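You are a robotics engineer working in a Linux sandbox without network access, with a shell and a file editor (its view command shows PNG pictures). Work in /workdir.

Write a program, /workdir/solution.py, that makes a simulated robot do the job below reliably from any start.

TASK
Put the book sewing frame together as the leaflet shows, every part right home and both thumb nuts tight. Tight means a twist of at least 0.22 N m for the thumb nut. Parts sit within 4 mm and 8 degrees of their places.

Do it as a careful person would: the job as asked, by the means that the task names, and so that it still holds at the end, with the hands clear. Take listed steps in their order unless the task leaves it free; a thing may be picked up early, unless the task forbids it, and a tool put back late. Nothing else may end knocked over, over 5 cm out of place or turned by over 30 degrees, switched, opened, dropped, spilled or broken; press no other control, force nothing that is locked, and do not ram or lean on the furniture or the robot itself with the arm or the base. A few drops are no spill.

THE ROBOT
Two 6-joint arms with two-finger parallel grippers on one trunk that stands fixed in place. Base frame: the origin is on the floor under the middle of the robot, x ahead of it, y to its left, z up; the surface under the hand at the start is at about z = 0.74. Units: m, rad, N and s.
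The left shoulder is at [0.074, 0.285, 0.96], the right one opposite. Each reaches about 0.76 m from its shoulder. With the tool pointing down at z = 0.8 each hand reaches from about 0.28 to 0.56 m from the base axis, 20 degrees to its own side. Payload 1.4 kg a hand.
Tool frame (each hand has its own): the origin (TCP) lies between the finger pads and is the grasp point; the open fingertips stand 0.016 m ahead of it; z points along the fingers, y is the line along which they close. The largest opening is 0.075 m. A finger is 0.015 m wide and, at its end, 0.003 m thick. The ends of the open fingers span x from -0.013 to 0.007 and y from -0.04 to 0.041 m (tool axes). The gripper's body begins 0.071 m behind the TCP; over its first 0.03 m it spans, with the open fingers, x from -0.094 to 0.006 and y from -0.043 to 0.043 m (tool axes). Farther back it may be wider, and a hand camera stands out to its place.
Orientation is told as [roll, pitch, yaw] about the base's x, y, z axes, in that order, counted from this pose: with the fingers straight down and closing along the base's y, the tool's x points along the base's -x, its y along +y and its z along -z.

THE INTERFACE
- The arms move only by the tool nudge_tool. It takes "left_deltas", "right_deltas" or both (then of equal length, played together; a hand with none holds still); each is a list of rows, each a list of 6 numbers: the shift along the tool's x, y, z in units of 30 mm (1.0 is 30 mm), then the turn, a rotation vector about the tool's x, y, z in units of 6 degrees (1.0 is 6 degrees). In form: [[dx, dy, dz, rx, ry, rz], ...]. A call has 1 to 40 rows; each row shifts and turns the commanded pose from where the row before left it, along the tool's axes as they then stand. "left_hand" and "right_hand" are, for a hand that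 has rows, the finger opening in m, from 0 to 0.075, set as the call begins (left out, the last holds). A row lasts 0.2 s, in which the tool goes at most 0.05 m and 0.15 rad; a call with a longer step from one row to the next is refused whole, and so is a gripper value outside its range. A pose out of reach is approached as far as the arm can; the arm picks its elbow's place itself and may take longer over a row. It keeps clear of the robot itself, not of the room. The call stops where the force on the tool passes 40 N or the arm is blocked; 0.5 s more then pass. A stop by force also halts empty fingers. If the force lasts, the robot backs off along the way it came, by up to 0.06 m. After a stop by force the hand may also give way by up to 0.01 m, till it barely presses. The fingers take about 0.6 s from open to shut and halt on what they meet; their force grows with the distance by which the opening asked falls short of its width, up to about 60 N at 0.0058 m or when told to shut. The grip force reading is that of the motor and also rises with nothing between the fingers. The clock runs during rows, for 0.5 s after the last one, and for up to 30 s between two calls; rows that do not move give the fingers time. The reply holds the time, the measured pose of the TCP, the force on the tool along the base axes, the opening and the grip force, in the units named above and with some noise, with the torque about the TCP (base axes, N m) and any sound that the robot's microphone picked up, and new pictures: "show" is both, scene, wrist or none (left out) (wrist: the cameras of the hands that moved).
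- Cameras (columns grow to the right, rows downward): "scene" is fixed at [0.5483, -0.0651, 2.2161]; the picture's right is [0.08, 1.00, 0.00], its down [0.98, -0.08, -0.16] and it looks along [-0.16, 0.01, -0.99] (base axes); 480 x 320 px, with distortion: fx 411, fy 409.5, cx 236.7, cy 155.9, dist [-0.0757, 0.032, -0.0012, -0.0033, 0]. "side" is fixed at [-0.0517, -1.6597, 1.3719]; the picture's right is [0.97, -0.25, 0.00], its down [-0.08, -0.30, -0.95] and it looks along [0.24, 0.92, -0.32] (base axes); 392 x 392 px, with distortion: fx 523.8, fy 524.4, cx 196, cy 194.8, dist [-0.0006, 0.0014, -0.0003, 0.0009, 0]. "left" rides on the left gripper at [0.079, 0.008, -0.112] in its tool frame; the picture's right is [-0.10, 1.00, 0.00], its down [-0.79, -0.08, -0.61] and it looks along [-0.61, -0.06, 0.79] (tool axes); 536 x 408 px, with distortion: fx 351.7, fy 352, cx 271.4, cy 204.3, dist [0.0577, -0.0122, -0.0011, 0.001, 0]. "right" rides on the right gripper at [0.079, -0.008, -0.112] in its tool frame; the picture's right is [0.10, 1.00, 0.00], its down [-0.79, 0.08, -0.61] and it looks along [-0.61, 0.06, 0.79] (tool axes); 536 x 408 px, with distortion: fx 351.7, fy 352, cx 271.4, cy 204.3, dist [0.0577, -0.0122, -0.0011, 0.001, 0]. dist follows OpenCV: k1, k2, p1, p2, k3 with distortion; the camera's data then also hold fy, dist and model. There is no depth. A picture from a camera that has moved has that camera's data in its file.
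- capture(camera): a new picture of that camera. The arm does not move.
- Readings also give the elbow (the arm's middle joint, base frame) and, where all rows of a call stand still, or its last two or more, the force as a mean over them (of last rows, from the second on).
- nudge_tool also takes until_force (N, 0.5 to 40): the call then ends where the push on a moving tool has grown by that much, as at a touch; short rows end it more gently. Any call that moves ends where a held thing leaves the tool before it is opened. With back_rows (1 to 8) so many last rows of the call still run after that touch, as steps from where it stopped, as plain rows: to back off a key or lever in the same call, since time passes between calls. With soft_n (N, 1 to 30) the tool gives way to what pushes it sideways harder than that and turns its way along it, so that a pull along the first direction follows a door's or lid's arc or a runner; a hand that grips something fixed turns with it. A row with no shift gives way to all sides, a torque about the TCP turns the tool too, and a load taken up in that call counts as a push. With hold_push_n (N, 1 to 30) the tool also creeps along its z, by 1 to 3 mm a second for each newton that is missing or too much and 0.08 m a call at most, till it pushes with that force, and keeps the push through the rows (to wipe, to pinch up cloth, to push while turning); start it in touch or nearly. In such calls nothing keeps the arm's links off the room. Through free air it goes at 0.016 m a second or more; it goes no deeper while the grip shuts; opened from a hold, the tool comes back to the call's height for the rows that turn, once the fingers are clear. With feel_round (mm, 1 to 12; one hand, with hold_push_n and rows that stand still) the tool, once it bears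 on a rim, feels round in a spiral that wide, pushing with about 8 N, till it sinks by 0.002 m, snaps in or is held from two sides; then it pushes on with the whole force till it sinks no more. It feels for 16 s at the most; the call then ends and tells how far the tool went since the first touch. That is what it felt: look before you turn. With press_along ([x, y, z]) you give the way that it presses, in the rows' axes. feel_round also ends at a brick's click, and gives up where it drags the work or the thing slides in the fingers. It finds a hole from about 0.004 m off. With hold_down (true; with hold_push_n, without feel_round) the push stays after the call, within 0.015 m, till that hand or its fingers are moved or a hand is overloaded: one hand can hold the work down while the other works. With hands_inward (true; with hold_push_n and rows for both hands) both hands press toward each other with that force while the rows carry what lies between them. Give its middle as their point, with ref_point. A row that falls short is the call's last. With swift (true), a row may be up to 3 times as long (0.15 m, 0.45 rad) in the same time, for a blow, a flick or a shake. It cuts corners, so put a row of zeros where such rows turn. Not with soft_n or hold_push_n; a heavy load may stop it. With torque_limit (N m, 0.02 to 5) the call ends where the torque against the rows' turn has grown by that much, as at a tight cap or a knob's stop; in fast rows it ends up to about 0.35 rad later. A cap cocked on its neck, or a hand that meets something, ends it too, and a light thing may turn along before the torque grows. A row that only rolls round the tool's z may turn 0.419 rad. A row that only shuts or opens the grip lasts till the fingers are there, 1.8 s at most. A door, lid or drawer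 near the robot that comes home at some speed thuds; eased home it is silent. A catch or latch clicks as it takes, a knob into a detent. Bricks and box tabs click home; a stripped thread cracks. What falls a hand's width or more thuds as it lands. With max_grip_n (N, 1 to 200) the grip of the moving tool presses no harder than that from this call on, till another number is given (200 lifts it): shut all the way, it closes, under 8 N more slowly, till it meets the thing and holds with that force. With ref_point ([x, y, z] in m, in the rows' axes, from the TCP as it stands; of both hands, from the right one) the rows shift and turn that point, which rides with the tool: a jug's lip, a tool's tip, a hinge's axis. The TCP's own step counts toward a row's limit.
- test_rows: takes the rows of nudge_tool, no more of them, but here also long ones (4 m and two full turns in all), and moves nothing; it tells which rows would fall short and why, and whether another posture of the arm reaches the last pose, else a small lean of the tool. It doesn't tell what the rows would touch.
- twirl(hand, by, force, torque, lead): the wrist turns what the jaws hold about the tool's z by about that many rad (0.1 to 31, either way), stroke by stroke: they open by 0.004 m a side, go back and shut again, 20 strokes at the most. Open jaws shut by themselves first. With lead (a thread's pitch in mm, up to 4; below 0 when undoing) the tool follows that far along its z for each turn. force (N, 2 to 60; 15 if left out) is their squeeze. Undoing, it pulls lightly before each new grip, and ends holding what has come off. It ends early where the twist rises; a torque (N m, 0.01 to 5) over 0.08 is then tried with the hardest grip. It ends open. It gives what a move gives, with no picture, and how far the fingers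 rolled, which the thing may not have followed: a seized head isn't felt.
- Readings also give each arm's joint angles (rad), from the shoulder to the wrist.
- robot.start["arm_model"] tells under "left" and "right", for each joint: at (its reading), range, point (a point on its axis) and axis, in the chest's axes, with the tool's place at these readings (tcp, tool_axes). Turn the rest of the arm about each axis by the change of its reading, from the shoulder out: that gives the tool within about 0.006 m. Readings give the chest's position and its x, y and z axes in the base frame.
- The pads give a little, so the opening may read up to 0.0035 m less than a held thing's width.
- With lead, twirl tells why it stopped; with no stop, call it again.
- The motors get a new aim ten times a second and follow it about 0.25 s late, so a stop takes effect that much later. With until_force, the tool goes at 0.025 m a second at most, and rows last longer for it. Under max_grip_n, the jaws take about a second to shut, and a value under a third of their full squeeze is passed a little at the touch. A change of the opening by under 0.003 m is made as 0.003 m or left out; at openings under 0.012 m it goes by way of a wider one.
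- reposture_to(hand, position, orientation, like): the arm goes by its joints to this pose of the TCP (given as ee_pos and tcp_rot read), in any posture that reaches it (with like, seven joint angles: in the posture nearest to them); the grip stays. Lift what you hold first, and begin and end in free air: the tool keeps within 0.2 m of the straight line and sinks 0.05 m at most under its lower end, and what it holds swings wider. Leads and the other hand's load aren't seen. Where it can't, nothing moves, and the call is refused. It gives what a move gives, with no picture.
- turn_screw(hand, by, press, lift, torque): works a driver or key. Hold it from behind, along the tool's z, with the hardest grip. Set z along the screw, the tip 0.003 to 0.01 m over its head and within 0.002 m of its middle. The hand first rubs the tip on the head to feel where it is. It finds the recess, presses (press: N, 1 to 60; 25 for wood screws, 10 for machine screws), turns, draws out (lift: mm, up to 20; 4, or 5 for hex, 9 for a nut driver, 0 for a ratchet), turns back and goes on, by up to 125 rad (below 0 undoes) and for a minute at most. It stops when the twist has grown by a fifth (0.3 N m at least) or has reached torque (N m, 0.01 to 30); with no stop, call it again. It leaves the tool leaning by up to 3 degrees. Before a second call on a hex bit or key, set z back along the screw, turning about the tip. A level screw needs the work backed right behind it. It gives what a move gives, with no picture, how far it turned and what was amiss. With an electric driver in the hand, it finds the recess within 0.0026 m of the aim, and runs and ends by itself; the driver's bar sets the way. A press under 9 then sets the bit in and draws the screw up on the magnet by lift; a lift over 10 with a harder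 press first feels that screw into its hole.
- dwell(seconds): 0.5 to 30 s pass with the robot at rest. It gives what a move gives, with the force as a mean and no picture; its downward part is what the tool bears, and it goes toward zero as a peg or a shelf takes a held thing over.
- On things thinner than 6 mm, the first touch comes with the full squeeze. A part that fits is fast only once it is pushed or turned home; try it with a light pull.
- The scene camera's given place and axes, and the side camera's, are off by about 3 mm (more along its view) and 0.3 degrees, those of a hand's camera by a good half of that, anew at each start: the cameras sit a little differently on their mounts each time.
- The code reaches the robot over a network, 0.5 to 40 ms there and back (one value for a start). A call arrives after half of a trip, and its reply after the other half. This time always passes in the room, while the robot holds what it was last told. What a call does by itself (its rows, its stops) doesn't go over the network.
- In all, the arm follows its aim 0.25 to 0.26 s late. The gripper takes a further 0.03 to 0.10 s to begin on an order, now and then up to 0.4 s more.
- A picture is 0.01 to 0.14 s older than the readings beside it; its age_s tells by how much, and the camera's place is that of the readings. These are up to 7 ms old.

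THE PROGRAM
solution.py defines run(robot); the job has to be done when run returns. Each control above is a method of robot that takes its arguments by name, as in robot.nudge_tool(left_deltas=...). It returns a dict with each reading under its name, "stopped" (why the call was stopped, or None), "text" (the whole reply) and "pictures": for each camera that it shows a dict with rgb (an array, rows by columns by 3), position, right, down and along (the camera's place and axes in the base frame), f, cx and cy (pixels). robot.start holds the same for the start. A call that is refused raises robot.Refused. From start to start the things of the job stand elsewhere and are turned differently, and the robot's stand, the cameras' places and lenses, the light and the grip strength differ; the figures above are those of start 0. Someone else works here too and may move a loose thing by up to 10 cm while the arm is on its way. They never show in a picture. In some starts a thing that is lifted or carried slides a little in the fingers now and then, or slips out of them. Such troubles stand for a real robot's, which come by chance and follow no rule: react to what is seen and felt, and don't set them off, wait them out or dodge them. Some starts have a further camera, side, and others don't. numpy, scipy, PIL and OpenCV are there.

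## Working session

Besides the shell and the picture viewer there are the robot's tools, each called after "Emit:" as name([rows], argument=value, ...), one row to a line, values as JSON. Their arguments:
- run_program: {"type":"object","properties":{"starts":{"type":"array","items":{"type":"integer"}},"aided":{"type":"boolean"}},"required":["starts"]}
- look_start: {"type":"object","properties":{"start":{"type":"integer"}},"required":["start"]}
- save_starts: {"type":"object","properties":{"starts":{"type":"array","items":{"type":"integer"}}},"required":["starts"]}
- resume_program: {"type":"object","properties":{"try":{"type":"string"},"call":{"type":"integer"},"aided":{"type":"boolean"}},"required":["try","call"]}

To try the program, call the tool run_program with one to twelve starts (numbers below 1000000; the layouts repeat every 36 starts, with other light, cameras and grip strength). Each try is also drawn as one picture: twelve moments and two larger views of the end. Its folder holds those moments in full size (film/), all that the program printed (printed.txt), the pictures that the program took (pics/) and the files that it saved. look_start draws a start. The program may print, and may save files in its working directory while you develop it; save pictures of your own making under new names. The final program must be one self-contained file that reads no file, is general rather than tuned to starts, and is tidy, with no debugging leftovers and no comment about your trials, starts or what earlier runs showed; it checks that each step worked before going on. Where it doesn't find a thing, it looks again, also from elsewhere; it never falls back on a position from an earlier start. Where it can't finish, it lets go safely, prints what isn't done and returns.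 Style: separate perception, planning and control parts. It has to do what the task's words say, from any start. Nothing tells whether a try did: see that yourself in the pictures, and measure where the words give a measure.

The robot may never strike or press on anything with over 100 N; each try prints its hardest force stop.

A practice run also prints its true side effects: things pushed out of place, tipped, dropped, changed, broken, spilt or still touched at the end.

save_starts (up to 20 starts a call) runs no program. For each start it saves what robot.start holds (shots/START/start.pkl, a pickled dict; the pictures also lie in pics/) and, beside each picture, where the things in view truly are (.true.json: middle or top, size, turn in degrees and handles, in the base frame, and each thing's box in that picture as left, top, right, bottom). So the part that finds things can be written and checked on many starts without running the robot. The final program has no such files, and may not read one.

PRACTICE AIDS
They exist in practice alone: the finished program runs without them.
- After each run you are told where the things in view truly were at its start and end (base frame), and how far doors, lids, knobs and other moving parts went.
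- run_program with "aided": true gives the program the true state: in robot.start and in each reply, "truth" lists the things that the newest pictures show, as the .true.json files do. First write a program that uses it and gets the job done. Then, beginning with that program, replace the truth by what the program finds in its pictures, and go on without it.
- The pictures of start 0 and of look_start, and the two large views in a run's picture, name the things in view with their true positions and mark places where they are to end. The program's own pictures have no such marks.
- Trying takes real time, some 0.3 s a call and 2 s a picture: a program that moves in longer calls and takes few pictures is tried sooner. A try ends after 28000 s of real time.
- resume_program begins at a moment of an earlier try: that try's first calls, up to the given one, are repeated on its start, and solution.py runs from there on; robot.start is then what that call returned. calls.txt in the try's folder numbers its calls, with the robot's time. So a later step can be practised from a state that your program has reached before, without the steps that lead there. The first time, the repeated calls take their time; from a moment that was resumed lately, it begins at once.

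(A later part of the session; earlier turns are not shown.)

```bash
cd /workdir; cat src/g_bench.py
```

```text
# ------------------------------------------------------------------------------------------------------
# Finding things on the table
# ------------------------------------------------------------------------------------------------------

TABLE_LEVEL = 0.74
FURNITURE = ("bed", "stand")
HALF_TURN = pose(axes=rot_z(math.pi))
LEAFLET, LEAFLET_LEAN = Shape(ANY, 1000).box((0, 0, 160), (4, 420, 330)), pose(axes=rot_y(35 * DEG))

# What makes wood and red things stand out from the table in log(red, green, blue), even in a coarse picture.
HUES = {WOOD: (2, -1, 0), WALNUT: (1, -1, 0), RED: (1.2, -1, 0)}

# Each material's log(red / green), log(blue / green) and log(green) against the table's, and how much they vary.
TINTS = {WOOD: ((0.5, -0.15, 0), (0.14, 0.2, 9)), WALNUT: ((0.54, 0, 0), (0.15, 0.16, 9)),
         BRASS: ((0.5, -0.77, 0), (0.25, 0.55, 9)), TEAL: ((-0.16, 0.28, 0), (0.2, 0.14, 9)),
         RED: ((1.06, 0.11, 0), (0.38, 0.2, 9)), BLACK: ((0.25, 0.23, -1.1), (0.16, 0.16, 0.85))}
GREEN = np.float32([-0.7, 1, -0.3])

# How far a part may be off in its seat, in its own axes, and may shift in the fingers at a touch, in the tool's.
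SEATED_PLAY = {"anchor": spread((0.5, 0.5, 0.1), (2, 0.3, 1.5)), "upright": spread((0.4, 0.4, 0.1), (0.2, 0.2, 1)),
               "collar": spread((0.3, 0.3, 0.1), 0), "crossbar": spread((0.5, 0.5, 0.1), (0.2, 0.1, 0.2)),
               "nut": spread((0.3, 0.3, 0.1), (1, 1, 15)), "hanger": spread((0.5, 0.5, 0.1), (0.5, 0.5, 2))}
SWAY = {"upright": spread(0, (1, 1, 0.5)), "crossbar": spread((1.5, 0, 0), (1, 0, 0.5))}
IN_HAND_PLAY = spread((0.3, 0.05, 0.3), (0.1, 1.5, 0.1))

Haunt = namedtuple("Haunt", "part base placed")
Attempt = namedtuple("Attempt", "merit share guess lean match")


def resting(kind, tilt, spin=0):
    """A thing's pose as it lies on the plane z = 0."""
    axes = rot_x(tilt * DEG) @ rot_z(spin * DEG)
    return pose(-(KINDS[kind].shape.surface @ axes[2]).min() * Z, axes)


def upset(kind, placed):
    """Whether a part lies otherwise than in the first of its rests."""
    ups = (resting(kind, *KINDS[kind].rests[0]) @ KINDS[kind].symmetries)[:, 2, :3]
    return (ups @ placed[2, :3]).max() < 0.95


def rolled(placed, spins):
    """The poses of a hanger that lies at the same place with its blade rolled up by each of these angles in degrees."""
    floor = apply(placed, KINDS["hanger"].shape.surface)[:, 2].min()
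    under = pose([*placed[:2, 3], floor], rot_z(math.atan2(placed[0, 2], -placed[1, 2])))
    return [under @ resting("hanger", 76.8 + abs(rot_z(spin * DEG)[0]) @ [2.3, 9.3, 0], spin) for spin in spins]


def level_frame(thing):
    """The base's axes at a thing's middle, in the thing's own frame."""
    return pose(thing.shape.middle, thing.pose()[:3, :3].T)


def middle_of(thing):
    return apply(thing.pose(), thing.shape.middle)


def sight_range(shape):
    return 0.38 + 2 * shape.radius


def hull(pixels):
    return cv2.convexHull(np.asarray(pixels, np.float32).reshape(-1, 2))[:, 0]


def centroid(polygon):
    moments = cv2.moments(polygon)
    return np.array([moments["m10"], moments["m01"]]) / moments["m00"] if moments["m00"] > 1 else polygon.mean(0)


def overlap(a, b):
    shared = cv2.intersectConvexConvex(a, b)[0]
    return shared / max(cv2.contourArea(a) + cv2.contourArea(b) - shared, 1e-6)


def on_level(picture, pixels, level):
    lens = picture.camera.pose()
    rays = picture.rays(pixels) @ lens[:3, :3].T
    return lens[:3, 3] + rays * ((level - lens[2, 3]) / np.minimum(rays[:, 2:], -0.05))


def silhouette(picture, seen):
    """The outline of points in the camera's axes, cut off at the picture's border."""
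    return hull(np.clip(picture.project(seen), 0, picture.size - 1))


def edge_field(picture, seen, mask):
    """The edges that a picture shows on a grid of points, as complex numbers of length up to 1 at twice their angle."""
    pixels = picture.project(seen)
    down, across = np.gradient(sample(picture.logs(1), pixels), axis=(0, 1))
    field = ((down + 1j * across) ** 2).sum(-1) * sample(mask, pixels) * picture.shows(seen)
    return gaussian_filter(field / (abs(field) + 0.01), 0.8)


def best_layings(field, points, normals, yaws):
    """For each yaw, how well edge samples, given as complex numbers, follow a field at best, and at which cell."""
    spectrum = np.fft.fft2(field)
    for yaw in yaws:
        stencil, cells = np.zeros_like(field), np.round(points * np.exp(1j * yaw))
        np.add.at(stencil, (cells.real.astype(int), cells.imag.astype(int)), (normals * np.exp(1j * yaw)) ** 2)
        scores = np.fft.ifft2(spectrum * np.fft.fft2(stencil).conj()).real / len(points)
        yield scores.max(), yaw, np.unravel_index(scores.argmax(), scores.shape)


class Bench:
    """The things on the table, as far as the pictures have shown them."""

    # The share of a thing's edges that has to be found in a picture: at first, and at the least.
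    CLEAR_MATCH, FAIR_MATCH = 0.67, 0.55

    def __init__(self, world, arms, eyes):
        self.world, self.arms, self.eyes = world, arms, eyes
        self.things = {kind: [Node(world, kind, spec.shape) for _ in range(spec.count)] for kind, spec in KINDS.items()}
        self.bed = self.things["bed"][0]
        self.level, self.outline, self.leaflet = TABLE_LEVEL, None, None
        self.unread = self.things["bed"] + self.things["stand"]
        self.demand = self.CLEAR_MATCH
        self.last_seat = {}

    def knows(self, thing):
        return thing in self.world.things

    def lose(self, thing):
        if self.knows(thing):
            self.world.hand_over(thing, None)
            self.world.things.remove(thing)

    def haunts(self):
        """Where lost parts may stand: in the seat that they left or were bound for or, an upright, just where it fell."""
        haunts = [Haunt(part, base, base.pose() @ local) for part, (base, local) in self.last_seat.items()]
        for part in () if self.unread else self.things["upright"]:
            haunts.append(Haunt(part, None, self.settled(part.shape, pose(middle_of(part), rot_z(heading(part.local))))))
        return [haunt for haunt in haunts if not self.knows(haunt.part)]

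    def take_up(self, part, arm, grip):
        """Notes that a part is in a hand, whose fingers have centred it between them."""
        self.world.hand_over(part, arm.hand)
        arm.held, arm.hold, tool = part, grip, inverse(part.local)
        self.world.loosen(part, spread((0.6, 3, 0.6), 0 if grip.stretch else 8), tool)
        self.world.loosen(part, spread(0, (2.5, 2.5, 2.5 if part.pose()[2, 2] > 0.9 else 7)), pose(tool[:3, 3]))
        points = (np.outer(grip.stretch, Z) if grip.stretch else np.array(grip.holds)) * MM
        if len(grip.lines) == 1:
            points = np.vstack([points, points[0] + 0.02 * np.cross(Z, grip.lines[0])])
        rows = np.hstack([np.tile(tool[:3, 1], (len(points), 1)), np.cross(points, tool[:3, 1])])
        self.world.constrain(part, arm.hand, rows, -apply(part.local, points)[:, 1], 0.25 * MM)

    def missing(self):
        """The kinds of which something has yet to be found."""
        waiting = [kind for kind, _ in stand_load(1)] if self.unread else []
        return [kind for kind, things in self.things.items() if kind not in waiting and not all(map(self.knows, things))]

    def inset(self, points):
        """How far points lie inside the table's outline."""
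        inward = unit(np.roll(self.outline, -1, 0) - self.outline) @ [[0, 1], [-1, 0]]
        return (points[..., :2] @ inward.T - (self.outline * inward).sum(1)).min(-1)

    def floor(self, points):
        """The level of what lies under points, well inside its edges."""
        levels = np.full(np.shape(points)[:-1], self.level)
        for thing in filter(self.knows, self.things["bed"] + self.things["stand"]):
            half = thing.shape.solids[0].half
            levels += 2 * half[2] * (abs(apply(inverse(thing.pose()), points)) < half - 0.003)[..., :2].all(-1)
        return levels[()]

    def settled(self, shape, placed):
        """Where a thing comes to rest that sinks from a level pose, and tips along its length if it meets an edge."""
        points, length = apply(placed, shape.surface), placed[:3, np.ptp(shape.surface, axis=0).argmax()]
        tips = np.linspace(-1, 1, 61) if np.ptp(self.floor(points)) else [0]
        turns = np.array([turned_about(points.mean(0), rot(tip * abs(tip) * np.cross(length, Z))) for tip in tips])
        moved = apply(turns, points)
        rises = (self.floor(moved) - moved[..., 2]).max(1)
        return pose(rises.min() * Z) @ turns[rises.argmin()] @ placed

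    def overlook(self):
        """Finds the table and the large things with the scene camera. Returns places where something else lies."""
        picture = self.eyes.take("scene")
        if self.outline is None:
            self._find_table(picture)
        for kind in ("bed", "stand", "crossbar"):
            for thing in self._discover(picture, kind, np.inf):
                self.world.loosen(thing, spread((3, 3, 0), (0, 0, 1.2)))
        sizes = ["nut"] + ["upright"] * ("upright" in self.missing())
        return [place for kind in sizes for _, place in self._blobs(picture, kind)]

    def look(self, arm):
        """Takes a picture with a hand camera. Tells for each thing whether it was found; None if out of view."""
        picture = self.eyes.take(arm.side)
        eye = picture.camera.pose()[:3, 3]
        near = [thing for thing in self.world.things if norm(middle_of(thing) - eye) < sight_range(thing.shape)]
        seen = {thing: self._follow(picture, thing) for thing in sorted(near, key=lambda thing: -thing.shape.radius)}
        for thing in filter(seen.get, self.unread[:]):
            (self._read_bed if thing is self.bed else self._read_stand)(picture, thing)
        for haunt in self.haunts():
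            if not self.knows(haunt.part) and self._try_haunt(picture, *haunt):
                seen[haunt.part] = True
        for kind in self.missing():
            seen.update((thing, True) for thing in self._discover(picture, kind, sight_range(KINDS[kind].shape)))
        return seen

    def _follow(self, picture, thing):
        """Corrects the world by a thing's edges, with a wider search where they do not fit. Tells whether it was found."""
        match = self.eyes.fit(picture, thing).best()
        if match is None:
            return None
        if match.share < 0.75:
            kept = self.world.covariance.copy()
            self._unsettle(thing)
            self.world.loosen(picture.camera.parent, spread(1.5, 0.4) * (not picture.placed))
            wider = self.eyes.fit(picture, thing).best(least=25)
            demand = self.CLEAR_MATCH if thing.parent is None and thing.name not in FURNITURE else self.FAIR_MATCH
            if wider and wider.share > max(demand, match.share + 0.1) and wider.score > match.score + 8:
                match = wider
            else:
                self.world.covariance = kept
        if match.share > 0.5:
            self.world.absorb(thing, picture.camera, match)
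            picture.placed |= match.count > 60 and thing.parent is not picture.camera.parent
        if 0.5 < match.share < 0.9 and thing.name == "crossbar" and thing.parent is not self.bed:
            self._seek_lengthwise(picture, thing)
        return bool(match.share > 0.5)

    def _seek_lengthwise(self, picture, bar):
        """Tries the crossbar at other places along its length, where its edges and slots fit nearly as well."""
        start, doubt, options = bar.local, self.world.doubt(bar, picture.camera) + spread((7, 0, 0), 0), [(0, 0)]
        for shift in np.arange(-6, 7) * 0.018:
            bar.local = start @ pose(shift * X)
            if match := self.eyes.fit(picture, bar, doubt).best():
                shift += match.twist[0]
                options.append((match.score, 0) if abs(shift) < 0.003 else (match.score - 8, shift))
        _, shift = max(options)
        bar.local = start @ pose(shift * X)
        self.world.loosen(bar, spread((3 * bool(shift), 0, 0), 0))

    def _try_haunt(self, picture, part, base, placed):
        former = part.local
        if base:
            self.world.put(part, base, inverse(base.pose()) @ placed, SEATED_PLAY[part.name] + spread((0, 0, 3), 1))
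        else:
            self.world.put(part, None, placed, spread((7, 7, 0), (0, 0, 8)))
        match = self.eyes.fit(picture, part).best(least=35)
        if match and match.share > self.demand:
            self.world.absorb(part, picture.camera, match)
        else:
            self.lose(part)
            part.local = former
        return self.knows(part)

    def _unsettle(self, thing):
        """Allows that a thing has slid on the table or in the fingers, or that it has swayed in its seat."""
        if thing.parent is None:
            self.world.loosen(thing, spread((6, 6, 0), (0, 0, min(10, 0.4 / thing.shape.radius))), level_frame(thing))
            self.world.loosen(thing, spread(3, 3) * (thing.name == "upright"), level_frame(thing))
        elif thing.parent.shape is None:
            self.world.loosen(thing, spread((5, 0.3, 8), (0.5, 10, 0.5)), inverse(thing.local))
        else:
            self.world.loosen(thing, SEATED_PLAY[thing.name])
            self.sway((thing, thing.parent), 1.2)

    def sway(self, things, degrees):
        """Allows that the uprights or the crossbar among these things have tipped about the tenons."""
        for thing in things:
            if thing.name in SWAY and thing.parent and thing.parent.shape:
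                up, level = thing.pose()[2, :3], thing.pose()[2, 3]
                self.world.loosen(thing, SWAY[thing.name] * degrees ** 2, pose((self.level + 0.02 - level) * up))

    def _find_table(self, picture):
        """Finds the outline of the green table top and the leaflet that stands on it."""
        green = picture.logs(1) @ GREEN
        green = cv2.morphologyEx((green > 0.5 * np.percentile(green, 88)).astype(np.uint8), cv2.MORPH_OPEN, np.ones((3, 3)))
        contours = cv2.findContours(green, cv2.RETR_EXTERNAL, cv2.CHAIN_APPROX_SIMPLE)[0]
        self.outline = hull(on_level(picture, max(contours, key=cv2.contourArea), self.level)[:, :2]).astype(float)
        blue = cv2.dilate(picture.logs(1)[..., 2], np.ones((3, 3)))
        paper = (1 - green) * np.clip((blue - np.median(blue[green > 0])) / 0.4, 0, 1)
        looks = cv2.GaussianBlur(np.dstack([paper, green]).astype(np.float32), (0, 0), 1.5)
        face = [(0.7 * z, y, z) for y in np.linspace(-0.195, 0.195, 7) for z in (0.012, 0.07, 0.14, 0.22)]
        around = [(-0.012, y, 0) for y in np.linspace(-0.2, 0.2, 7)] + [(0.004, y, 0) for y in (-0.24, -0.225, 0.225, 0.24)]
        chance, back = np.random.default_rng(0), inverse(picture.camera.pose())
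        best, scope = np.array([[0.7, 0, 0]]), np.array([0.3, 0.5, 0.9])
        for count in (20000, 200, 100, 50):
            tries = (best + scope * chance.uniform(-1, 1, (count, len(best), 3))).reshape(-1, 3)
            poses = pose(tries * [1, 1, 0] + self.level * Z, rot_z(tries[:, 2]))
            values = sample(looks, picture.project(apply(back @ poses, np.array(face + around))))
            scores = values[:, :len(face), 0].mean(1) + values[:, len(face):, 1].mean(1)
            order = np.argsort(-scores * (self.inset(apply(poses, 0.1 * X)) > 0))
            best, scope, self.leaflet = tries[order[:30]], scope / 6, poses[order[0]]

    def _read_bed(self, picture, bed):
        """Finds out along which side of the bed its slots are."""
        plain, bed.shape, scores = bed.shape, bed_shape(), []
        for _ in range(2):
            match = self.eyes.fit(picture, bed).best()
            scores.append(match.score if match else 0)
            self.world.relabel(bed, HALF_TURN)
        if scores[1] > scores[0]:
            self.world.relabel(bed, HALF_TURN)
        if abs(scores[0] - scores[1]) > 20:
            self.unread.remove(bed)
        else:
            bed.shape = plain

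    def _read_stand(self, picture, stand):
        """Finds out which way round a stand is, and so where its parts are."""
        def load(turn, outer):
            parts = []
            for kind, local in stand_load(outer):
                parts.append(next(part for part in self.things[kind] if not self.knows(part)))
                self.world.put(parts[-1], stand, turn @ local, SEATED_PLAY[kind] + spread((0.5, 0.5, 0), 0))
            return parts

        options = []
        for form in itertools.product(KINDS["stand"].symmetries, (1, -1)):
            parts = load(*form)
            matches = [self.eyes.fit(picture, part).best() for part in parts]
            options.append((sum(match.share for match in matches if match), form))
            for part in parts:
                self.lose(part)
                part.local = np.eye(4)
        (second, _), (best, form) = sorted(options, key=lambda option: option[0])[-2:]
        if best > max(1.5, second + 0.7):
            self.unread.remove(stand)
            self.world.relabel(stand, form[0])
            stand.shape = stand_shape(form[1])
            for part in load(np.eye(4), form[1]):
                self.last_seat[part] = stand, part.local
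                self._follow(picture, part)

    def _unexplained(self, picture, known):
        """A mask of where a picture shows the table, or things on it that are not among the known ones."""
        back = inverse(picture.camera.pose())
        grid = np.stack(np.meshgrid(*(np.arange(2, size, 4) for size in picture.size)), -1)
        places = on_level(picture, grid, self.level + 0.01)
        free = self.inset(places) > -0.025
        free &= (abs(apply(inverse(self.leaflet), places) - 0.2 * X) > [0.18, 0.2, 1]).any(-1)
        if picture.camera.name in self.arms:
            free &= ~LEAFLET.hides(*(apply(inverse(self.leaflet @ LEAFLET_LEAN), p) for p in (inverse(back)[:3, 3], places)), 0.008)
        mask = cv2.resize(free.reshape(grid.shape[:2]).astype(np.uint8), picture.size.tolist()) * (1 - picture.covered)
        for seen in (apply(back @ thing.pose(), thing.shape.surface) for thing in known):
            if (seen[:, 2] > 0.02).any():
                outline = np.round(hull(picture.project(seen[seen[:, 2] > 0.02]))).astype(np.int32)
                cv2.polylines(cv2.fillConvexPoly(mask, outline, 0), [outline], True, 0, 3)
        return mask

    def _regions(self, picture, material):
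        """Masks of where a material shows, from generous ones to strict ones."""
        if picture.camera.name not in self.arms:
            mask, hue = self._unexplained(picture, self.world.things), picture.logs(1) @ np.float32(HUES[material])
            return [mask * (hue > level) for level in np.linspace(*np.percentile(hue[mask > 0], [40, 100]), 14)[2:-1]]
        alike = [thing for thing in self.world.things if material in (WOOD, WALNUT) or thing.name not in FURNITURE]
        mask, logs, (tint, scope) = self._unexplained(picture, alike), picture.logs(1.5), TINTS[material]
        tints, green = logs @ np.float32([[1, 0, 0], [-1, -1, 1], [0, 1, 0]]), logs @ GREEN
        table = np.median(tints[green >= min(0.12, green.max())], 0)
        strangeness = norm((tints - table - tint) / scope)
        return [mask * (strangeness < level) for level in np.linspace(1.1, 0.6, 6)]

    def _blobs(self, picture, kind):
        """Outlines and places of the whole patches that have a kind's colour and about its size, the boldest first."""
        spec, back, blobs = KINDS[kind], inverse(picture.camera.pose()), []
        sides = np.sort(np.ptp(spec.shape.surface, axis=0))
        least = np.min([np.sort(np.ptp(apply(resting(kind, *rest), spec.shape.patch)[:, :2], axis=0)) for rest in spec.rests], 0)
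        for region in self._regions(picture, spec.shape.kind):
            for contour in cv2.findContours(region, cv2.RETR_LIST, cv2.CHAIN_APPROX_SIMPLE)[0]:
                area, outline = -cv2.contourArea(contour, True), hull(contour)
                if area < max(3, 0.6 * cv2.contourArea(outline)):
                    continue
                place = on_level(picture, centroid(outline), self.level + 0.027 + sides[0] / 2)[0]
                place = on_level(picture, centroid(outline), self.floor(place) + sides[0] / 2)[0]
                scale = picture.focal[0] / apply(back, place)[2]
                length = max(cv2.minAreaRect(outline)[1]) / scale
                if 0.4 * least.prod() < area / scale ** 2 < 2 * sides[1:].prod() and 0.65 * least[1] < length < 1.6 * sides[2]:
                    same = next((b for b in blobs if norm(b[0][1] - place) < 0.4 * sides[1:].mean()), None)
                    if same is None:
                        blobs.append(same := [])
                    same.append((outline, place))
        for outline, place in (same[len(same) // 2] for same in sorted(blobs, key=len, reverse=True)[:8]):
            if picture.shows(picture.rays(outline + 3 * unit(outline - centroid(outline))), 0).all():
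                yield outline, place

    def _sketches(self, picture, kind):
        """Outlines and places at which a part would lie along edges that no known thing accounts for."""
        spec, back, cell = KINDS[kind], inverse(picture.camera.pose()), 0.002
        mask, rest = self._unexplained(picture, []), resting(kind, *spec.rests[0])
        for thing in self.world.things:
            drawn = apply(back @ thing.pose(), self.eyes.fit(picture, thing).visible_edges(back @ thing.pose()).points)
            for pixel in np.round(picture.project(drawn)).astype(int).tolist():
                cv2.circle(mask, pixel, 4, 0, -1)
        grid = on_level(picture, picture.size * [0.5, 0.3], self.level + 0.027) + cell * np.mgrid[-128:128, -128:128, :1].T[0].swapaxes(0, 1)
        edges = spec.shape.edges(apply(inverse(rest), 10 * Z))
        edges = subset(edges, (edges.kinds != FAINT) & (abs(edges.outward @ rest[2, :3]) < 0.3))
        rest[:2, 3] -= apply(rest, spec.shape.middle)[:2]
        layings = best_layings(edge_field(picture, apply(back, grid), mask), apply(rest, edges.points) @ [1, 1j, 0] / cell,
                               edges.outward @ rest[:3, :3].T @ [1, 1j, 0], np.linspace(0, 2 * math.pi, 162)[1:])
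        kept = []
        for score, yaw, index in sorted(layings, reverse=True):
            placed = pose(grid[index] - 0.013 * Z, rot_z(yaw)) @ rest
            outline = silhouette(picture, apply(back @ placed, spec.shape.patch))
            if score > 0.15 and all(overlap(outline, other) < 0.4 for other, _ in kept):
                kept.append((outline, grid[index]))
        return kept[:3]

    def _guesses(self, picture, kind, outline, former):
        """The resting poses in which a thing would fill a patch's outline, turned as little as may be from the former."""
        spec, back, guesses = KINDS[kind], inverse(picture.camera.pose()), {}
        above, patch = on_level(picture, centroid(outline), self.level + 0.035)[0], spec.shape.patch
        for rest, floor in itertools.product(spec.rests, {self.level, self.floor(above)}):
            span = math.pi / (spec.turns if rest[0] % 180 == 0 else 1)
            for yaw in heading(former) + np.arange(-span, span, min(0.26, 0.016 / spec.shape.radius)):
                flat = pose(axes=rot_z(yaw)) @ resting(kind, *rest)
                middle = apply(flat, patch).mean(0)
                flat[:3, 3] += on_level(picture, centroid(outline), floor + middle[2])[0] - middle
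                for _ in range(4):
                    placed = self.settled(spec.shape, flat)
                    drawn = silhouette(picture, apply(back @ placed, patch))
                    wanted, got = on_level(picture, [centroid(outline), centroid(drawn)], apply(placed, patch)[:, 2].mean())
                    flat[:3, 3] += wanted - got
                guesses[rest, yaw, round(placed[2, 3], 2)] = overlap(drawn, outline), placed
        enough = max(0.4, max(share for share, _ in guesses.values()) - 0.012 / spec.shape.radius - 0.02)
        return [placed for share, placed in guesses.values() if share >= enough]

    def _discover(self, picture, kind, within):
        """Fits the missing things of a kind to the patches of a picture, and returns those that were found."""
        lost, found = [thing for thing in self.things[kind] if not self.knows(thing)], []
        wood_on_wood = kind in ("upright", "crossbar") and picture.camera.name in self.arms
        methods = (self._blobs, self._sketches)[:1 + wood_on_wood]
        for outline, place in (patch for method in methods if lost for patch in method(picture, kind)):
            thing = min(lost, key=lambda thing: norm(middle_of(thing) - place), default=None)
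            fresh = all(norm(middle_of(other) - place) > 0.5 * other.shape.radius for other in found)
            sight = picture.camera.pose()[:3, 3] - place
            near = norm(sight) < min(within, 2.5 * sight[2])
            if thing and fresh and near and self._identify(picture, thing, outline):
                lost.remove(thing)
                found.append(thing)
        return found

    def _identify(self, picture, thing, outline):
        """Tries to fit a thing to a patch: at rest, or leaning on something where that fits far better."""
        def suppose(placed, covariance):
            self.world.put(thing, None, placed, spread(0, (0, 0, hanger * (3 + 4 * on_edge(placed)))))
            self.world.loosen(thing, covariance, level_frame(thing))
            return self.eyes.fit(picture, thing)

        def on_edge(placed):
            return hanger and abs(placed[2, 0]) > 0.2

        def in_view(placed):
            return self.eyes.unhidden(picture, apply(placed, thing.shape.surface), (thing,)).mean() > 0.8

        def sunk(placed):
            points = apply(placed, thing.shape.surface)
            return ((points[:, 2] < self.floor(points) - 0.003) & (self.inset(points) > 0.01)).any()

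        def attempt(guess, lean=spread(0, 0)):
            if tries and tries[0].share > 0.88 and not on_edge(tries[0].guess):
                return
            match = suppose(guess, seed + lean).best(least=55 if hanger else 25)
            if match and not (may_lean and sunk(guess @ from_twist(match.twist))):
                share = match.share - 0.1 * lean.any()
                tries.append(Attempt((share - 0.2 - 0.06 * on_edge(guess)) * match.count ** 0.3, share, guess, lean, match))
                tries.sort(key=lambda entry: -entry.merit)

        former, size, close, tries = thing.local, thing.shape.radius, picture.camera.name in self.arms, []
        seed, hanger = spread((2 + 15 * size, 2 + 15 * size, 0), (0, 0, min(8, 0.4 / size))), thing.name == "hanger"
        may_lean = close and thing.name not in FURNITURE
        guesses = [guess for guess in self._guesses(picture, thing.name, outline, former) if not close or in_view(guess)]
        for guess in sorted(guesses, key=lambda guess: -suppose(guess, seed).promise()):
            if len(tries) < 3 or all(abs(guess[2, 2] - entry.guess[2, 2]) > 0.05 for entry in tries):
                attempt(guess)
        lying = [entry.guess @ from_twist(entry.match.twist) for entry in tries if hanger and abs(entry.guess[2, 2]) < 0.5]
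        for guess in rolled(lying[0], (0, 18, 42, 66, 90, 114, 138, 162)) if lying else ():
            attempt(guess)
        for entry in tries[:3] if may_lean else ():
            attempt(entry.guess, spread((0, 0, 2 + 40 * size), (10, 10, 0)))
        if not tries or tries[0].share < (self.demand if close else self.FAIR_MATCH):
            self.lose(thing)
            thing.local = former
            return False
        suppose(tries[0].guess, spread((20, 20, 0), (0, 0, 10)) + tries[0].lean)
        self.world.absorb(thing, picture.camera, tries[0].match)
        return True
```

```bash
cd /workdir; cat src/m_hands.py
```

```text
class Hunt:
    """Where a hole may truly be, as a shift along x and y and a turn against where it is believed to be."""

    CATCH = 0.8 * MM

    def __init__(self, span, sight):
        draws = np.random.default_rng(0).standard_t(4, (500, 4)).clip(-5, 5)
        shifts, turns = draws[:, :2] * 0.55 * MM + draws[:, 2:3] * sight[:2], draws[:, 3] * (0.004 + 0.25 * MM / max(span, 0.007))
        self.marks, self.odds = np.column_stack([shifts, turns]), np.ones(len(draws))
        self.scale = np.array([1, 1, span + min(span, 0.008)])

    def _catches(self, tried):
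        return np.exp(-(norm((tried[..., None, :] - self.marks) * self.scale) / self.CATCH) ** 3)

    def best(self):
        chances = self._catches(self.marks) * self.odds
        return np.average(self.marks, 0, chances[chances.sum(1).argmax()])

    def rule_out(self, tried):
        self.odds = self.odds ** 0.9 * (1 - 0.85 * self._catches(tried))


class Hands:
    """What the arms can do. One of them works while the other is parked or looks on."""

    HOVER = 0.004

    def __init__(self, bench):
        self.bench, self.world, self.arms = bench, bench.world, list(bench.arms.values())

    # --- Moving and looking ---

    def planner(self, arm, opening=None, alone=False):
        load = arm.held and (arm.held.shape, arm.held.local)
        bodies = bodies_of(self.bench, (arm.held,)) + ([] if alone else other_arm_bodies(self.bench, arm))
        return Planner(arm, self.bench.level, bodies, opening or arm.opening, None if opening else load, reserve=0.005)

    def travel(self, arm, q):
        path = self.planner(arm).route(q) if np.isfinite(q).all() else None
        if path is None:
            raise Setback(f"there is no free way for the {arm.side} arm")
        arm.follow(path, still=2)

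    def park(self, arm):
        parked = PARKED * [SIDES[arm.side], 1, 1, 1, 1, 1]
        arm.bound_for = None
        if way_length(arm.q, parked) > 0.05:
            self.travel(arm, parked)

    def go(self, arm, tool, opening=None):
        """Takes a hand to a pose; its fingers go to an opening at whichever end leaves them the narrower on the way."""
        for other in self.arms:
            if other is not arm:
                self.park(other)
        if opening and opening < arm.opening - 0.003 and self.planner(arm, opening).clearance(arm.q[None])[0] > 0.004:
            arm.grip(opening, still=1)
        arm.bound_for = self.planner(arm).joints(tool)
        self.travel(arm, arm.bound_for)
        if opening and abs(opening - arm.opening) > 0.003:
            arm.grip(opening, still=2)
        arm.synchronise()

    def view(self, point, distance, earlier, arms=None, slants=FROM_ABOVE):
        """Looks at a point from a place that is not among the earlier ones, and adds that place to them."""
        arm, tool = plan_view(self.bench, point, distance, arms or [arm for arm in self.arms if not arm.held], earlier, slants)
        if arm is None:
            return {}
        self.go(arm, tool, WIDEST)
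        earlier.append(self.bench.eyes.cameras[arm.side].pose()[:3, 3])
        return self.bench.look(arm)

    # --- Taking and letting go ---

    @staticmethod
    def centre(arm, tool, between=1.5 * MM):
        """Settles a hand at a pose, within a tolerance along the line between its fingers."""
        tolerance = np.array([1.5 * MM, between, 1.5 * MM] + [2.5 * DEG] * 3)
        arm.settle(tool, np.zeros(3), adjoint(pose(axes=tool[:3, :3].T)) / tolerance[:, None])

    def reach_for(self, part, transfer):
        """Brings the open fingers round a part."""
        def tool(back):
            return part.pose() @ transfer.grasp @ pose(-back * Z)

        arm, opening, planned = transfer.arm, transfer.grip.opening, tool(0)
        self.go(arm, tool(APPROACH), opening)
        if not self.bench.look(arm).get(part):
            raise Missing(part)
        if norm(twist_between(planned, tool(0)) * [1, 1, 1, 0.05, 0.05, 0.05]) > 0.012:
            raise Setback(f"the {part.name} lies otherwise than it seemed")
        arm.line(tool(0.02))
        if self.bench.look(arm).get(part) is False:
            raise Missing(part)
        arm.line(tool(0.002), 0.006)
        self.centre(arm, tool(0.0005), 0.7 * MM)

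    def squeeze(self, arm, grip, force=200):
        arm.grip(0, max_grip_n=force)
        if not arm.spans(grip):
            arm.grip(0)
        if not arm.spans(grip):
            self.back_off(arm, grip)
            raise Setback("the fingers missed their part")

    def back_off(self, arm, grip, steps=1):
        arm.held = None
        arm.grip(None, still=0)
        arm.grip(max(grip.opening, min(arm.opening + 0.008, WIDEST)))
        for _ in range(steps):
            tools = pose([-0.025 * arm.tool()[:3, 2], 0.02 * Z, -0.012 * arm.tool()[:3, 2]]) @ arm.tool()
            for tool in tools[np.isfinite(self.planner(arm).joints(tools)).all(1)][:1]:
                arm.line(tool)

    def grasp(self, part, transfer):
        """Shuts the fingers on a part; if it lies very low, with their tips sliding over what it lies on."""
        arm, grip = transfer.arm, transfer.grip
        self.reach_for(part, transfer)
        shallow = apply(inverse(transfer.grasp), np.array(grip.holds) * MM)[:, 2].min() > 0.011
        if shallow and middle_of(part)[2] - self.bench.floor(middle_of(part)) < 0.0085:
            arm.dip(arm.tool()[:3, 3], 0.005 + abs(arm.tool()[2, 1]) * grip.opening / 2)
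            arm.send([], 3, opening=0)
        try:
            self.squeeze(arm, grip)
        except Setback:
            raise Missing(part)
        self.bench.take_up(part, arm, grip)

    def pick(self, part, transfer):
        self.grasp(part, transfer)
        transfer.arm.line(pose(LIFT * Z) @ transfer.arm.tool(), 0.006, still=2, learn=False)
        self.check_hold(transfer.arm)

    def check_hold(self, arm):
        if not arm.spans(arm.hold):
            raise Setback(f"the {arm.held.name} slipped")
        return self.bench.look(arm)

    def put_down(self, arm, goal):
        part = arm.held
        self.go(arm, pose(0.02 * Z) @ goal @ inverse(part.local))
        self.check_hold(arm)
        arm.line(pose(0.003 * Z) @ goal @ inverse(part.local), 0.006)
        arm.line(pose(-0.002 * Z) @ goal @ inverse(part.local), 0.003, learn=False)
        self.bench.last_seat.pop(part, None)
        self.world.put(part, None, pose((part.pose() - goal)[:3, 3] * [1, 1, 0]) @ goal, 0)
        self.world.loosen(part, spread((2, 2, 0), (0, 0, min(5, 0.2 / part.shape.radius))), level_frame(part))
        self.back_off(arm, arm.hold)
        may_have_turned = arm.hold.stretch is None or upset(part.name, goal)
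        if may_have_turned:
            self.bench.lose(part)
        if may_have_turned or not self.bench.look(arm).get(part):
            if not self.view(middle_of(part), 0.2 + 0.7 * part.shape.radius, [], [arm]).get(part):
                raise Missing(part)

    # --- Fitting ---

    def insert(self, arm, base, seat_pose, depth):
        """Slides the held part down into or onto its seat, given in the frame of the base, and leaves it there."""
        part, ways = arm.held, seat_pose @ KINDS[arm.held.name].symmetries
        fitting = Fitting(arm, base, nearest(ways, inverse(base.pose()) @ part.pose()), depth)
        if not fitting.well_in():
            planner = self.planner(arm, arm.hold.opening, alone=True)
            cost, _, goal = plan_placing(planner, inverse(part.local)[None], np.zeros(1), base.pose() @ ways, depth)
            if np.isinf(cost):
                raise Awkward(f"the {part.name} cannot be fitted as it is held")
            fitting = Fitting(arm, base, inverse(base.pose()) @ goal, depth)
            self.go(arm, fitting.tool(depth + OVERHEAD))
            self.bench.last_seat[part] = base, fitting.local
            if self.check_hold(arm).get(self.bench.bed) is False:
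                raise Missing(self.bench.bed)
            arm.line(fitting.tool(depth + self.HOVER + 0.003), 0.006, still=2)
            self.check_hold(arm)
            self.find_way_in(fitting)
        self.slide_home(fitting)
        left = max(fitting.height(), 0) / 2
        placed = inverse(base.pose()) @ pose(left * Z) @ fitting.seat()
        self.world.put(part, base, placed, SEATED_PLAY[part.name] + spread((0, 0, left / MM), 0))
        self.back_off(arm, arm.hold)
        self.check_seat(fitting)

    def call_onlooker(self, fitting):
        """Brings the other hand's camera to a new place from which it sees the held part and its way in."""
        part, others = fitting.part, [arm for arm in self.arms if arm is not fitting.arm]
        slants = FROM_THE_SIDE if part.name in ("collar", "crossbar", "nut") else ASLANT
        arm, tool = plan_view(self.bench, fitting.foot() + 0.015 * Z, 0.19 + 0.45 * part.shape.radius, others,
                              fitting.viewpoints, slants, PAST_THE_FINGERS)
        if arm is not None:
            arm.grip(WIDEST, still=0)
            self.travel(arm, self.planner(arm).joints(tool))
            fitting.onlooker = arm
            fitting.viewpoints.append(self.bench.eyes.cameras[arm.side].pose()[:3, 3])
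            self.world.loosen(part, spread((1, 0, 1), 0), inverse(part.local))
            self.world.loosen(part, spread(0, (0, 0, 4 * (len(fitting.arm.hold.lines) > 1))))
            self.inspect(fitting)

    def inspect(self, fitting):
        """Looks at a held part and its seat, either of which may have given way at a touch."""
        self.world.loosen(fitting.part, IN_HAND_PLAY, inverse(fitting.part.local))
        self.world.loosen(fitting.part, spread(0, (0, 0, 0.7 * (len(fitting.arm.hold.lines) > 1))))
        self.bench.sway((fitting.base, fitting.base.parent or fitting.base), 0.2)
        if fitting.onlooker:
            self.bench.look(fitting.onlooker)
        self.check_hold(fitting.arm)

    def find_way_in(self, fitting):
        """Hunts for the way in: first alone, if the hand's own camera sees enough, and then with the other looking on."""
        for dips in (2, 7, 7)[fitting.part.name in ("upright", "hanger"):]:
            if dips > 2:
                self.call_onlooker(fitting)
            sight = unit(fitting.foot() - self.bench.eyes.cameras[fitting.arm.side].pose()[:3, 3])
            hunt = Hunt(fitting.span, sight * (0.3 if fitting.onlooker else 0.9) * MM)
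            if any(self.try_way_in(fitting, hunt) for _ in range(dips)):
                return
        fitting.arm.line(fitting.tool(fitting.depth + OVERHEAD))
        raise Awkward(f"the {fitting.part.name} does not go in")

    def try_way_in(self, fitting, hunt):
        """Lines the part up just above its way in and dips it. Tells whether it went in rather than onto the rim."""
        arm, depth, mark = fitting.arm, fitting.depth, hunt.best()
        for _ in range(6):
            if arm.settle(*fitting.hover(self.HOVER, mark), tries=1):
                break
        tried = fitting.landing()
        arm.dip(fitting.foot(), fitting.height() - depth + 0.007)
        if fitting.height() < depth - 0.003:
            self.inspect(fitting)
            if fitting.height() < depth - 0.0025:
                return True
        hunt.rule_out(tried)
        arm.dip(fitting.foot(), min(fitting.height() - depth, 0) - self.HOVER - 0.002)
        self.inspect(fitting)
        return False

    def slide_home(self, fitting):
        """Lowers a part that has entered as far as the fingers have room, and presses it there."""
        arm, part = fitting.arm, fitting.part
        planner, heights = self.planner(arm, arm.hold.opening), np.arange(13) * MM
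        gaps_left = planner.clearance(np.nan_to_num(arm.linkage.joints(np.array([fitting.tool(h) for h in heights]))))
        end = heights[np.argmax(gaps_left >= min(0.001, gaps_left.max()))]
        self.world.loosen(part, spread((0.5, 0.5, 0), 0))
        self.world.constrain(part, fitting.base, np.eye(6)[:2], twist_between(part.pose(), fitting.seat())[:2], 0.6 * MM)
        push = 0
        while push <= 12:
            before = fitting.height()
            step = max(end, before - 0.016)
            push = max(push, 2 * (step == 0))
            arm.line(fitting.tool(step), 0.005, learn=False, extra=arm.offset_for(fitting.foot(), -push * Z))
            if fitting.height() < end + 0.002:
                self.inspect(fitting)
                if fitting.height() < end + 0.002:
                    return
            push += 3 if fitting.height() > before - 0.002 else 0.1
        if not fitting.well_in():
            arm.line(fitting.tool(fitting.depth + OVERHEAD), learn=False)
            raise Awkward(f"the {part.name} sticks on its way in")

    def check_seat(self, fitting):
        """Makes sure that a part is right home: from where the hand has let it go or, if need be, from the side."""
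        part, base, earlier, sightings = fitting.part, fitting.base, [], []
        for doubt in (2, 4, 6):
            self.world.loosen(part, spread((0, 0, doubt), 0))
            distance = 0.2 + 0.5 * part.shape.radius
            seen = self.view(middle_of(part), distance, earlier, slants=ASLANT) if sightings else self.bench.look(fitting.arm)
            sightings.append(seen.get(part))
            if seen.get(part) and fitting.height() + self.world.doubt(part, base)[2, 2] ** 0.5 < 0.0032:
                break
        else:
            if False in sightings[1:] and True not in sightings:
                raise Missing(part)
            if True in sightings and fitting.height() > 0.003:
                raise Setback(f"the {part.name} is not right home")
        self.world.constrain(part, base, np.eye(6)[2], twist_between(part.local, fitting.local)[2], 0.1 * MM)

    def drag(self, anchor, transfer, target):
        """Slides the bed to a pose by an anchor that sits in it."""
        arm, grip, bed, step = transfer.arm, transfer.grip, self.bench.bed, 0.012
        self.reach_for(anchor, transfer)
        self.squeeze(arm, grip)
        start, placed = arm.tool(), bed.pose()
        way = (target @ inverse(placed) @ start - start)[:3, 3]
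        turn = heading(target @ inverse(placed))

        def along(distance):
            return pose(unit(way) * distance) @ turned_about(start[:3, 3], rot_z(turn * distance / norm(way))) @ start

        def done():
            return (arm.tool() - start)[:3, 3] @ unit(way)

        pull, trim = 3.0, np.zeros(6)
        try:
            for _ in range(round(norm(way) / step) + 12):
                before = done()
                if before > norm(way) - 0.005 or not arm.spans(grip):
                    break
                trim = np.clip(trim + 0.4 * (arm.joints(along(before)) - arm.q), -0.06, 0.06)
                extra = trim + arm.offset_for(arm.tool()[:3, 3], pull * unit(way) - 2 * Z)
                arm.follow([arm.joints(along(before + share * step)) for share in (0.5, 1)], 0, extra, learn=False)
                pull = np.clip(pull + 1.5 * (1 - (done() - before) / step), 0, 18)
        finally:
            moved = pose((arm.tool() - start)[:3, 3] * [1, 1, 0]) @ turned_about(start[:3, 3], rot_z(heading(arm.tool() @ inverse(start))))
            self.world.put(bed, None, moved @ placed, spread((5, 5, 0), (0, 0, 4)))
            self.back_off(arm, grip)
        if not self.bench.look(arm).get(bed):
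            raise Missing(bed)

    # --- Screwing ---

    def screw(self, nut, upright, arm, grasp, headings):
        """Runs a nut down its stud, stroke by stroke with a grip so light that it slips at the end, and tightens it."""
        def tools(angles, rise=0.004):
            return pose(apply(upright.pose(), (NUT_TIGHT + rise) * Z), rot_z(angles)) @ grasp

        def height():
            self.bench.sway((upright.parent,), 0.15)
            self.world.loosen(nut, spread((0.1, 0.1, 1), (0, 0, 15)))
            self.bench.look(arm)
            return apply(nut.local, nut.shape.middle)[2] - nut.shape.middle[2] - NUT_TIGHT

        self.go(arm, tools(headings[0]) @ pose(-0.02 * Z), NUT_GRIP.opening)
        height()
        arm.line(tools(headings[0]), 0.006)
        stroke, felt = headings[0] - headings[-1], []
        while len(felt) * stroke < 2 * NUT_TURNS:
            arm.synchronise()
            left = height()
            heavy = not felt or felt[-1] > min(0.16, np.median(felt) + 0.05) or len(felt) * stroke > NUT_TURNS
            if left < 0.0035 and heavy and self.nip_up(arm, nut, tools(headings[0], 0.001)):
                return self.back_off(arm, NUT_GRIP)
            rise = np.clip(left, 0.002, 0.006)
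            self.centre(arm, tools(headings[0], rise))
            self.squeeze(arm, NUT_GRIP, 8)
            arm.follow([arm.joints(tool) for tool in tools(headings[1:], rise)], learn=False)
            felt.append(arm.twist())
            arm.grip(NUT_GRIP.opening)
            arm.follow([arm.joints(tool) for tool in tools(headings[-2::-1], rise + 0.002)], still=0)
        raise Setback("a thumb nut does not come down")

    def nip_up(self, arm, nut, tool):
        """Turns a nut by small steps in a hard grip, if it has come down. Tells whether it is tight."""
        def turn(start, steps):
            arm.follow([arm.joints(turned_about(middle_of(nut), rot_z(-0.02 * steps)) @ start)], still=2, learn=False)
            return arm.twist()

        self.centre(arm, tool)
        idle = np.median([turn(tool, steps) for steps in range(2, 6)][1:])
        self.squeeze(arm, NUT_GRIP)
        start, twists = arm.tool(), [0]
        while len(twists) < 6 or max(twists) > 0.014 * len(twists):
            twists.append(turn(start, len(twists)) - max(idle, 0))
            if np.mean(twists[-2:]) > NUT_TORQUE or sum(twist > 0.8 * NUT_TORQUE for twist in twists) > 6:
                return True
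        arm.grip(NUT_GRIP.opening)
        return False
```

```bash
cd /workdir; cat src/p_job.py
```

```text
# ======================================================================================================
# The job
# ======================================================================================================

EASY_TRANSFER = {"anchor": 3, "upright": 3, "collar": 2.5, "crossbar": 2.5, "nut": 2, "hanger": 2.6}


class Job:
    def __init__(self, robot):
        world = World()
        arms = {side: Arm(robot, world, side) for side in SIDES}
        self.bench = Bench(world, arms, Eyes(robot, world, arms))
        self.hands = Hands(self.bench)
        self.chance = np.random.default_rng(0)
        self.parts, self.filled, self.tight = {}, [], []
        self.site, self.handle, self.searched = None, None, {}

    def build(self):
        self.persist(self.survey)
        self.persist(self.lay_out)
        for seat in sorted(SEATS, key=lambda seat: seat != self.handle):
            self.persist(self.fit, seat)
            if seat == self.handle:
                self.persist(self.draw_bed_near)
            if seat.kind == "nut":
                self.persist(self.tighten, seat)

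    def persist(self, action, *arguments, tries=10):
        """Repeats an action, putting right what went wrong in between, till it works."""
        trouble = None
        for arm in self.hands.arms:
            arm.shunned = []
        for _ in range(tries):
            try:
                if trouble:
                    self.recover(trouble)
                return action(*arguments)
            except Setback as setback:
                trouble = setback
        raise trouble

    def recover(self, trouble):
        for arm in self.hands.arms:
            if arm.bound_for is not None and np.isfinite(arm.bound_for).all():
                arm.shunned.append(arm.bound_for)
            arm.bound_for = None
            if arm.held:
                arm.grip(0)
            if arm.held and not arm.spans(arm.hold):
                self.bench.lose(arm.held)
                self.hands.back_off(arm, arm.hold, steps=3)
                self.bench.look(arm)
            elif arm.held and isinstance(trouble, Awkward):
                self.lay_down(arm)
        if isinstance(trouble, Missing):
            self.check_on(trouble.thing)
        self.find_missing()

    # --- Finding ---

    def survey(self):
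        """Finds the bed and the stands, and lets each arm learn from them how far off its readings are."""
        bench = self.bench
        self.overlook()
        if not all(map(bench.knows, bench.things["bed"] + bench.things["stand"])):
            bench.demand = Bench.FAIR_MATCH
            raise Setback("the bed or a stand is not to be seen")
        for arm in self.hands.arms:
            stand = min(bench.things["stand"], key=lambda stand: norm(middle_of(stand) - arm.kinematics.base))
            for thing, distances in ((bench.bed, [0.37, 0.28]), (stand, [0.33])):
                earlier = []
                for _ in range(6):
                    if distances and self.hands.view(middle_of(thing) + 0.015 * Z, distances[0], earlier, [arm]).get(thing):
                        distances = distances[thing not in bench.unread:]
                if distances:
                    raise Setback(f"the {thing.name} cannot be made out")
        self.find_missing()

    def overlook(self):
        for arm in self.hands.arms:
            self.hands.park(arm)
        return self.bench.overlook()

    def check_on(self, thing):
        """Gives up for lost a thing that did not show: a loose part at once, the rest after a look from elsewhere."""
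        loose = thing.parent is None and thing.name not in FURNITURE
        seen = {} if loose else self.hands.view(middle_of(thing) + 0.01 * Z, 0.2 + 0.7 * thing.shape.radius, [])
        if not seen.get(thing):
            carried = thing.parent in self.bench.things["stand"] + [self.bench.bed] and not seen.get(thing.parent)
            self.bench.lose(thing.parent if carried else thing)

    def find_missing(self):
        for part, _, placed in self.bench.haunts():
            if not self.bench.knows(part) and norm((placed - part.pose())[:2, 3]) < 0.05:
                self.hands.view(apply(placed, part.shape.middle), 0.2 + part.shape.radius, [], slants=ASLANT)
        for place in self.places_to_search() if self.bench.missing() else ():
            if not self.bench.missing():
                break
            distance = min(0.24 + KINDS[kind].shape.radius for kind in self.bench.missing())
            earlier = self.searched.setdefault(tuple(np.round(place[:2] / 0.06)), [])
            self.hands.view(np.array([*place[:2], self.bench.floor(place) + 0.01]), distance, earlier)
        self.bench.demand = Bench.FAIR_MATCH if self.bench.missing() else Bench.CLEAR_MATCH
        if self.bench.missing():
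            raise Setback(f"a {self.bench.missing()[0]} cannot be found")
        self.searched = {}

    def places_to_search(self):
        """Where lost things were last, then where the scene camera shows something, then all over the table."""
        bench = self.bench
        last = [middle_of(thing) for thing in itertools.chain(*bench.things.values())
                if not bench.knows(thing) and thing.local[2, 3] > 0 and thing.name not in FURNITURE]

        def nearest_first(places):
            return sorted(places, key=lambda place: min((norm(place - other) for other in last), default=0))

        yield from last * 2
        if not bench.missing():
            return
        for place in nearest_first(self.overlook()):
            if all(norm(middle_of(thing) - place) > 0.03 for thing in bench.world.things):
                yield place
        tops = [apply(thing.pose(), x * thing.shape.radius * X) for thing in bench.world.things if thing.name in FURNITURE for x in (-0.5, 0.5)]
        grid = [(x, y, bench.level) for y in (0.1, 0.3, 0.52, -0.1, -0.3, -0.52) for x in (0.3, 0.47, 0.64)]
        yield from nearest_first(place + self.chance.uniform(-0.035, 0.035, 3) * [1, 1, 0] for place in grid + tops * bool(last))

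    # --- Laying out ---

    def lay_out(self):
        """Chooses a part for each seat, a site for the bed, and the anchor by which to draw it there. Moves loose
        parts out of the bed's way, and to where they can be taken once the frame stands."""
        bench, bed = self.bench, self.bench.bed.pose()
        for step in STEPS:
            seats = sorted(step, key=lambda seat: (bed @ seat_on_bed(seat))[1, 3])
            self.parts.update(zip(seats, sorted(bench.things[step[0].kind], key=lambda part: middle_of(part)[1])))
        self.site = site = plan_bed(bench, self.parts)
        taken = [(bench.bed.shape, placed) for placed in slide(bed, site, 7)] if norm((bed - site)[:3, 3]) > 0.02 else []
        bar, small = STEPS[3][0], sorted(STEPS[4] + STEPS[5], key=lambda seat: middle_of(self.parts[seat])[1])
        bar_move = self.plan_move(bar, site, taken, [self.parts[seat] for seat in small])
        room_for_bar = [(KINDS["crossbar"].shape, bar_move.goal)] if bar_move else []
        for seat in small:
            self.persist(self.move_aside, seat, site, taken + room_for_bar, tries=6)
        if bar_move:
            self.persist(self.move_aside, bar, site, taken, bar_move.goal, tries=6)
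        self.handle = min(STEPS[0], key=lambda seat: self.plan_fit(seat).cost + abs(seat.x) / 40)

    def plan_move(self, seat, bed, taken, movable=(), first_choice=None):
        """A transfer that brings a seat's part to a better place, or None if it lies well enough."""
        bench, part = self.bench, self.parts[seat]
        used = [self.parts[other] for other in SEATS[:SEATS.index(seat) + 1] if other in self.filled or other.kind != seat.kind]
        future = bodies_of(bench, [part, bench.bed, *used, *movable]) + frame_bodies(bed, seat)
        future += [(BED_BULK, bed)] if len(taken) > 1 else []

        def onward(placed):
            return Pickings(bench, part.name, placed, future).transfer(goals_of(bed, seat), seat.depth * MM).cost

        def trouble(placed):
            return onward(placed) + 0.4 * sum(gaps([(part.shape, placed)], t.shape, t.pose()[None])[0] < 0.015 for t in movable)

        in_the_way = taken and gaps(taken, part.shape, part.pose()[None])[0] < 0.008
        staying = np.inf if in_the_way else min(onward(part.pose()), 100)
        if staying < EASY_TRANSFER[part.name]:
            return None
        move = plan_shift(bench, part, bodies_of(bench, [part, *movable]), taken, trouble, self.chance, first_choice)
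        return move if move.arm and min(onward(move.goal), 99) < staying - 0.4 else None

    def move_aside(self, seat, bed, taken, first_choice=None):
        for _ in range(2):
            move = self.plan_move(seat, bed, taken, first_choice=first_choice)
            if move is None:
                return
            self.hands.pick(self.parts[seat], move)
            self.hands.put_down(move.arm, move.goal)

    def lay_down(self, arm):
        """Lays what a hand holds on a free spot of the table."""
        part = arm.held
        spots = free_spots(self.bench, part.name, bodies_of(self.bench, (part,)), self.chance)[:200]
        goals = (spots[:, None] @ ways_to_lay(part)).reshape(-1, 4, 4)
        planner = self.hands.planner(arm, arm.hold.opening)
        cost, _, goal = plan_placing(planner, inverse(part.local)[None], np.zeros(1), goals, 0.02)
        if np.isinf(cost):
            raise Setback(f"there is no place to lay the {part.name} down")
        self.hands.put_down(arm, goal)

    def draw_bed_near(self):
        bench, bed, anchor, target = self.bench, self.bench.bed, self.parts[self.handle], self.site
        for _ in range(4):
            if norm((bed.pose() - target)[:3, 3]) < 0.02:
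                return
            others = bodies_of(bench, (bed, anchor))
            pickings = Pickings(bench, "anchor", anchor.pose(), others + [(bed.shape, bed.pose())])
            for stage in slide(bed.pose(), target, 4)[:0:-1]:
                move = pickings.transfer((stage @ anchor.local)[None], bodies=others + [(bed.shape, stage)])
                if move.arm:
                    self.hands.drag(anchor, move, stage)
                    break
            else:
                return

    # --- Putting together ---

    def base_of(self, seat):
        """The thing that takes a seat's part, and the seat's pose in its frame."""
        if seat.base == "bed":
            return self.bench.bed, seat_on_bed(seat)
        under = next(other for other in SEATS if other.kind == seat.base and other.x in (seat.x, 0))
        base = self.parts[under]
        ways = seat_on_bed(under) @ KINDS[seat.base].symmetries
        return base, inverse(nearest(ways, inverse(self.bench.bed.pose()) @ base.pose())) @ seat_on_bed(seat)

    def plan_fit(self, seat):
        bench, part = self.bench, self.parts[seat]
        goals = goals_of(bench.bed.pose(), seat)
        return Pickings(bench, seat.kind, part.pose(), bodies_of(bench, (part,))).transfer(goals, seat.depth * MM)

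    def take(self, seat, base):
        """Gets a seat's part into a hand: lifted from where it lies, or grasped where it has stuck in its seat."""
        part = self.parts[seat]
        if part.parent is not base and self.plan_fit(seat).cost > EASY_TRANSFER[seat.kind] + 1:
            self.move_aside(seat, self.bench.bed.pose(), [])
        transfer = self.plan_fit(seat)
        if transfer.arm is None:
            if part.parent is None:
                self.bench.lose(part)
            raise Setback(f"the {seat.kind} cannot be taken where it lies")
        (self.hands.grasp if part.parent is base else self.hands.pick)(part, transfer)
        return transfer.arm

    def fit(self, seat):
        part, (base, seat_pose) = self.parts[seat], self.base_of(seat)
        arm = next((arm for arm in self.hands.arms if arm.held is part), None) or self.take(seat, base)
        self.hands.insert(arm, base, seat_pose, seat.depth * MM)
        self.filled.append(seat)
        for upright in self.bench.things["upright"] if seat.kind == "crossbar" else ():
            self.bench.world.hand_over(upright, part)

    def tighten(self, seat):
        nut, (upright, _) = self.parts[seat], self.base_of(seat)
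        cost, *stroke = plan_strokes(self.bench, apply(upright.pose(), NUT_TIGHT * Z), bodies_of(self.bench, (nut,)))
        if np.isinf(cost):
            raise Setback("a thumb nut cannot be turned where it is")
        self.hands.screw(nut, upright, *stroke)
        self.tight.append(seat)

    def withdraw(self):
        """Lays down whatever a hand still holds, and takes both hands clear of the work."""
        for arm in self.hands.arms:
            for action in [self.lay_down] * 2 + [self.hands.park] * 3:
                with contextlib.suppress(Setback):
                    if arm.held or action == self.hands.park:
                        action(arm)

    def undone(self):
        loose = [f"a {seat.kind} is not fitted" for seat in SEATS if seat not in self.filled]
        return loose + ["a thumb nut is not tight"] * (len(POSTS) - len(self.tight))


def run(robot):
    job = Job(robot)
    try:
        job.build()
    except Setback as setback:
        print(f"Not finished, because {setback}:", "; ".join(dict.fromkeys(job.undone())))
    finally:
        job.withdraw()
```

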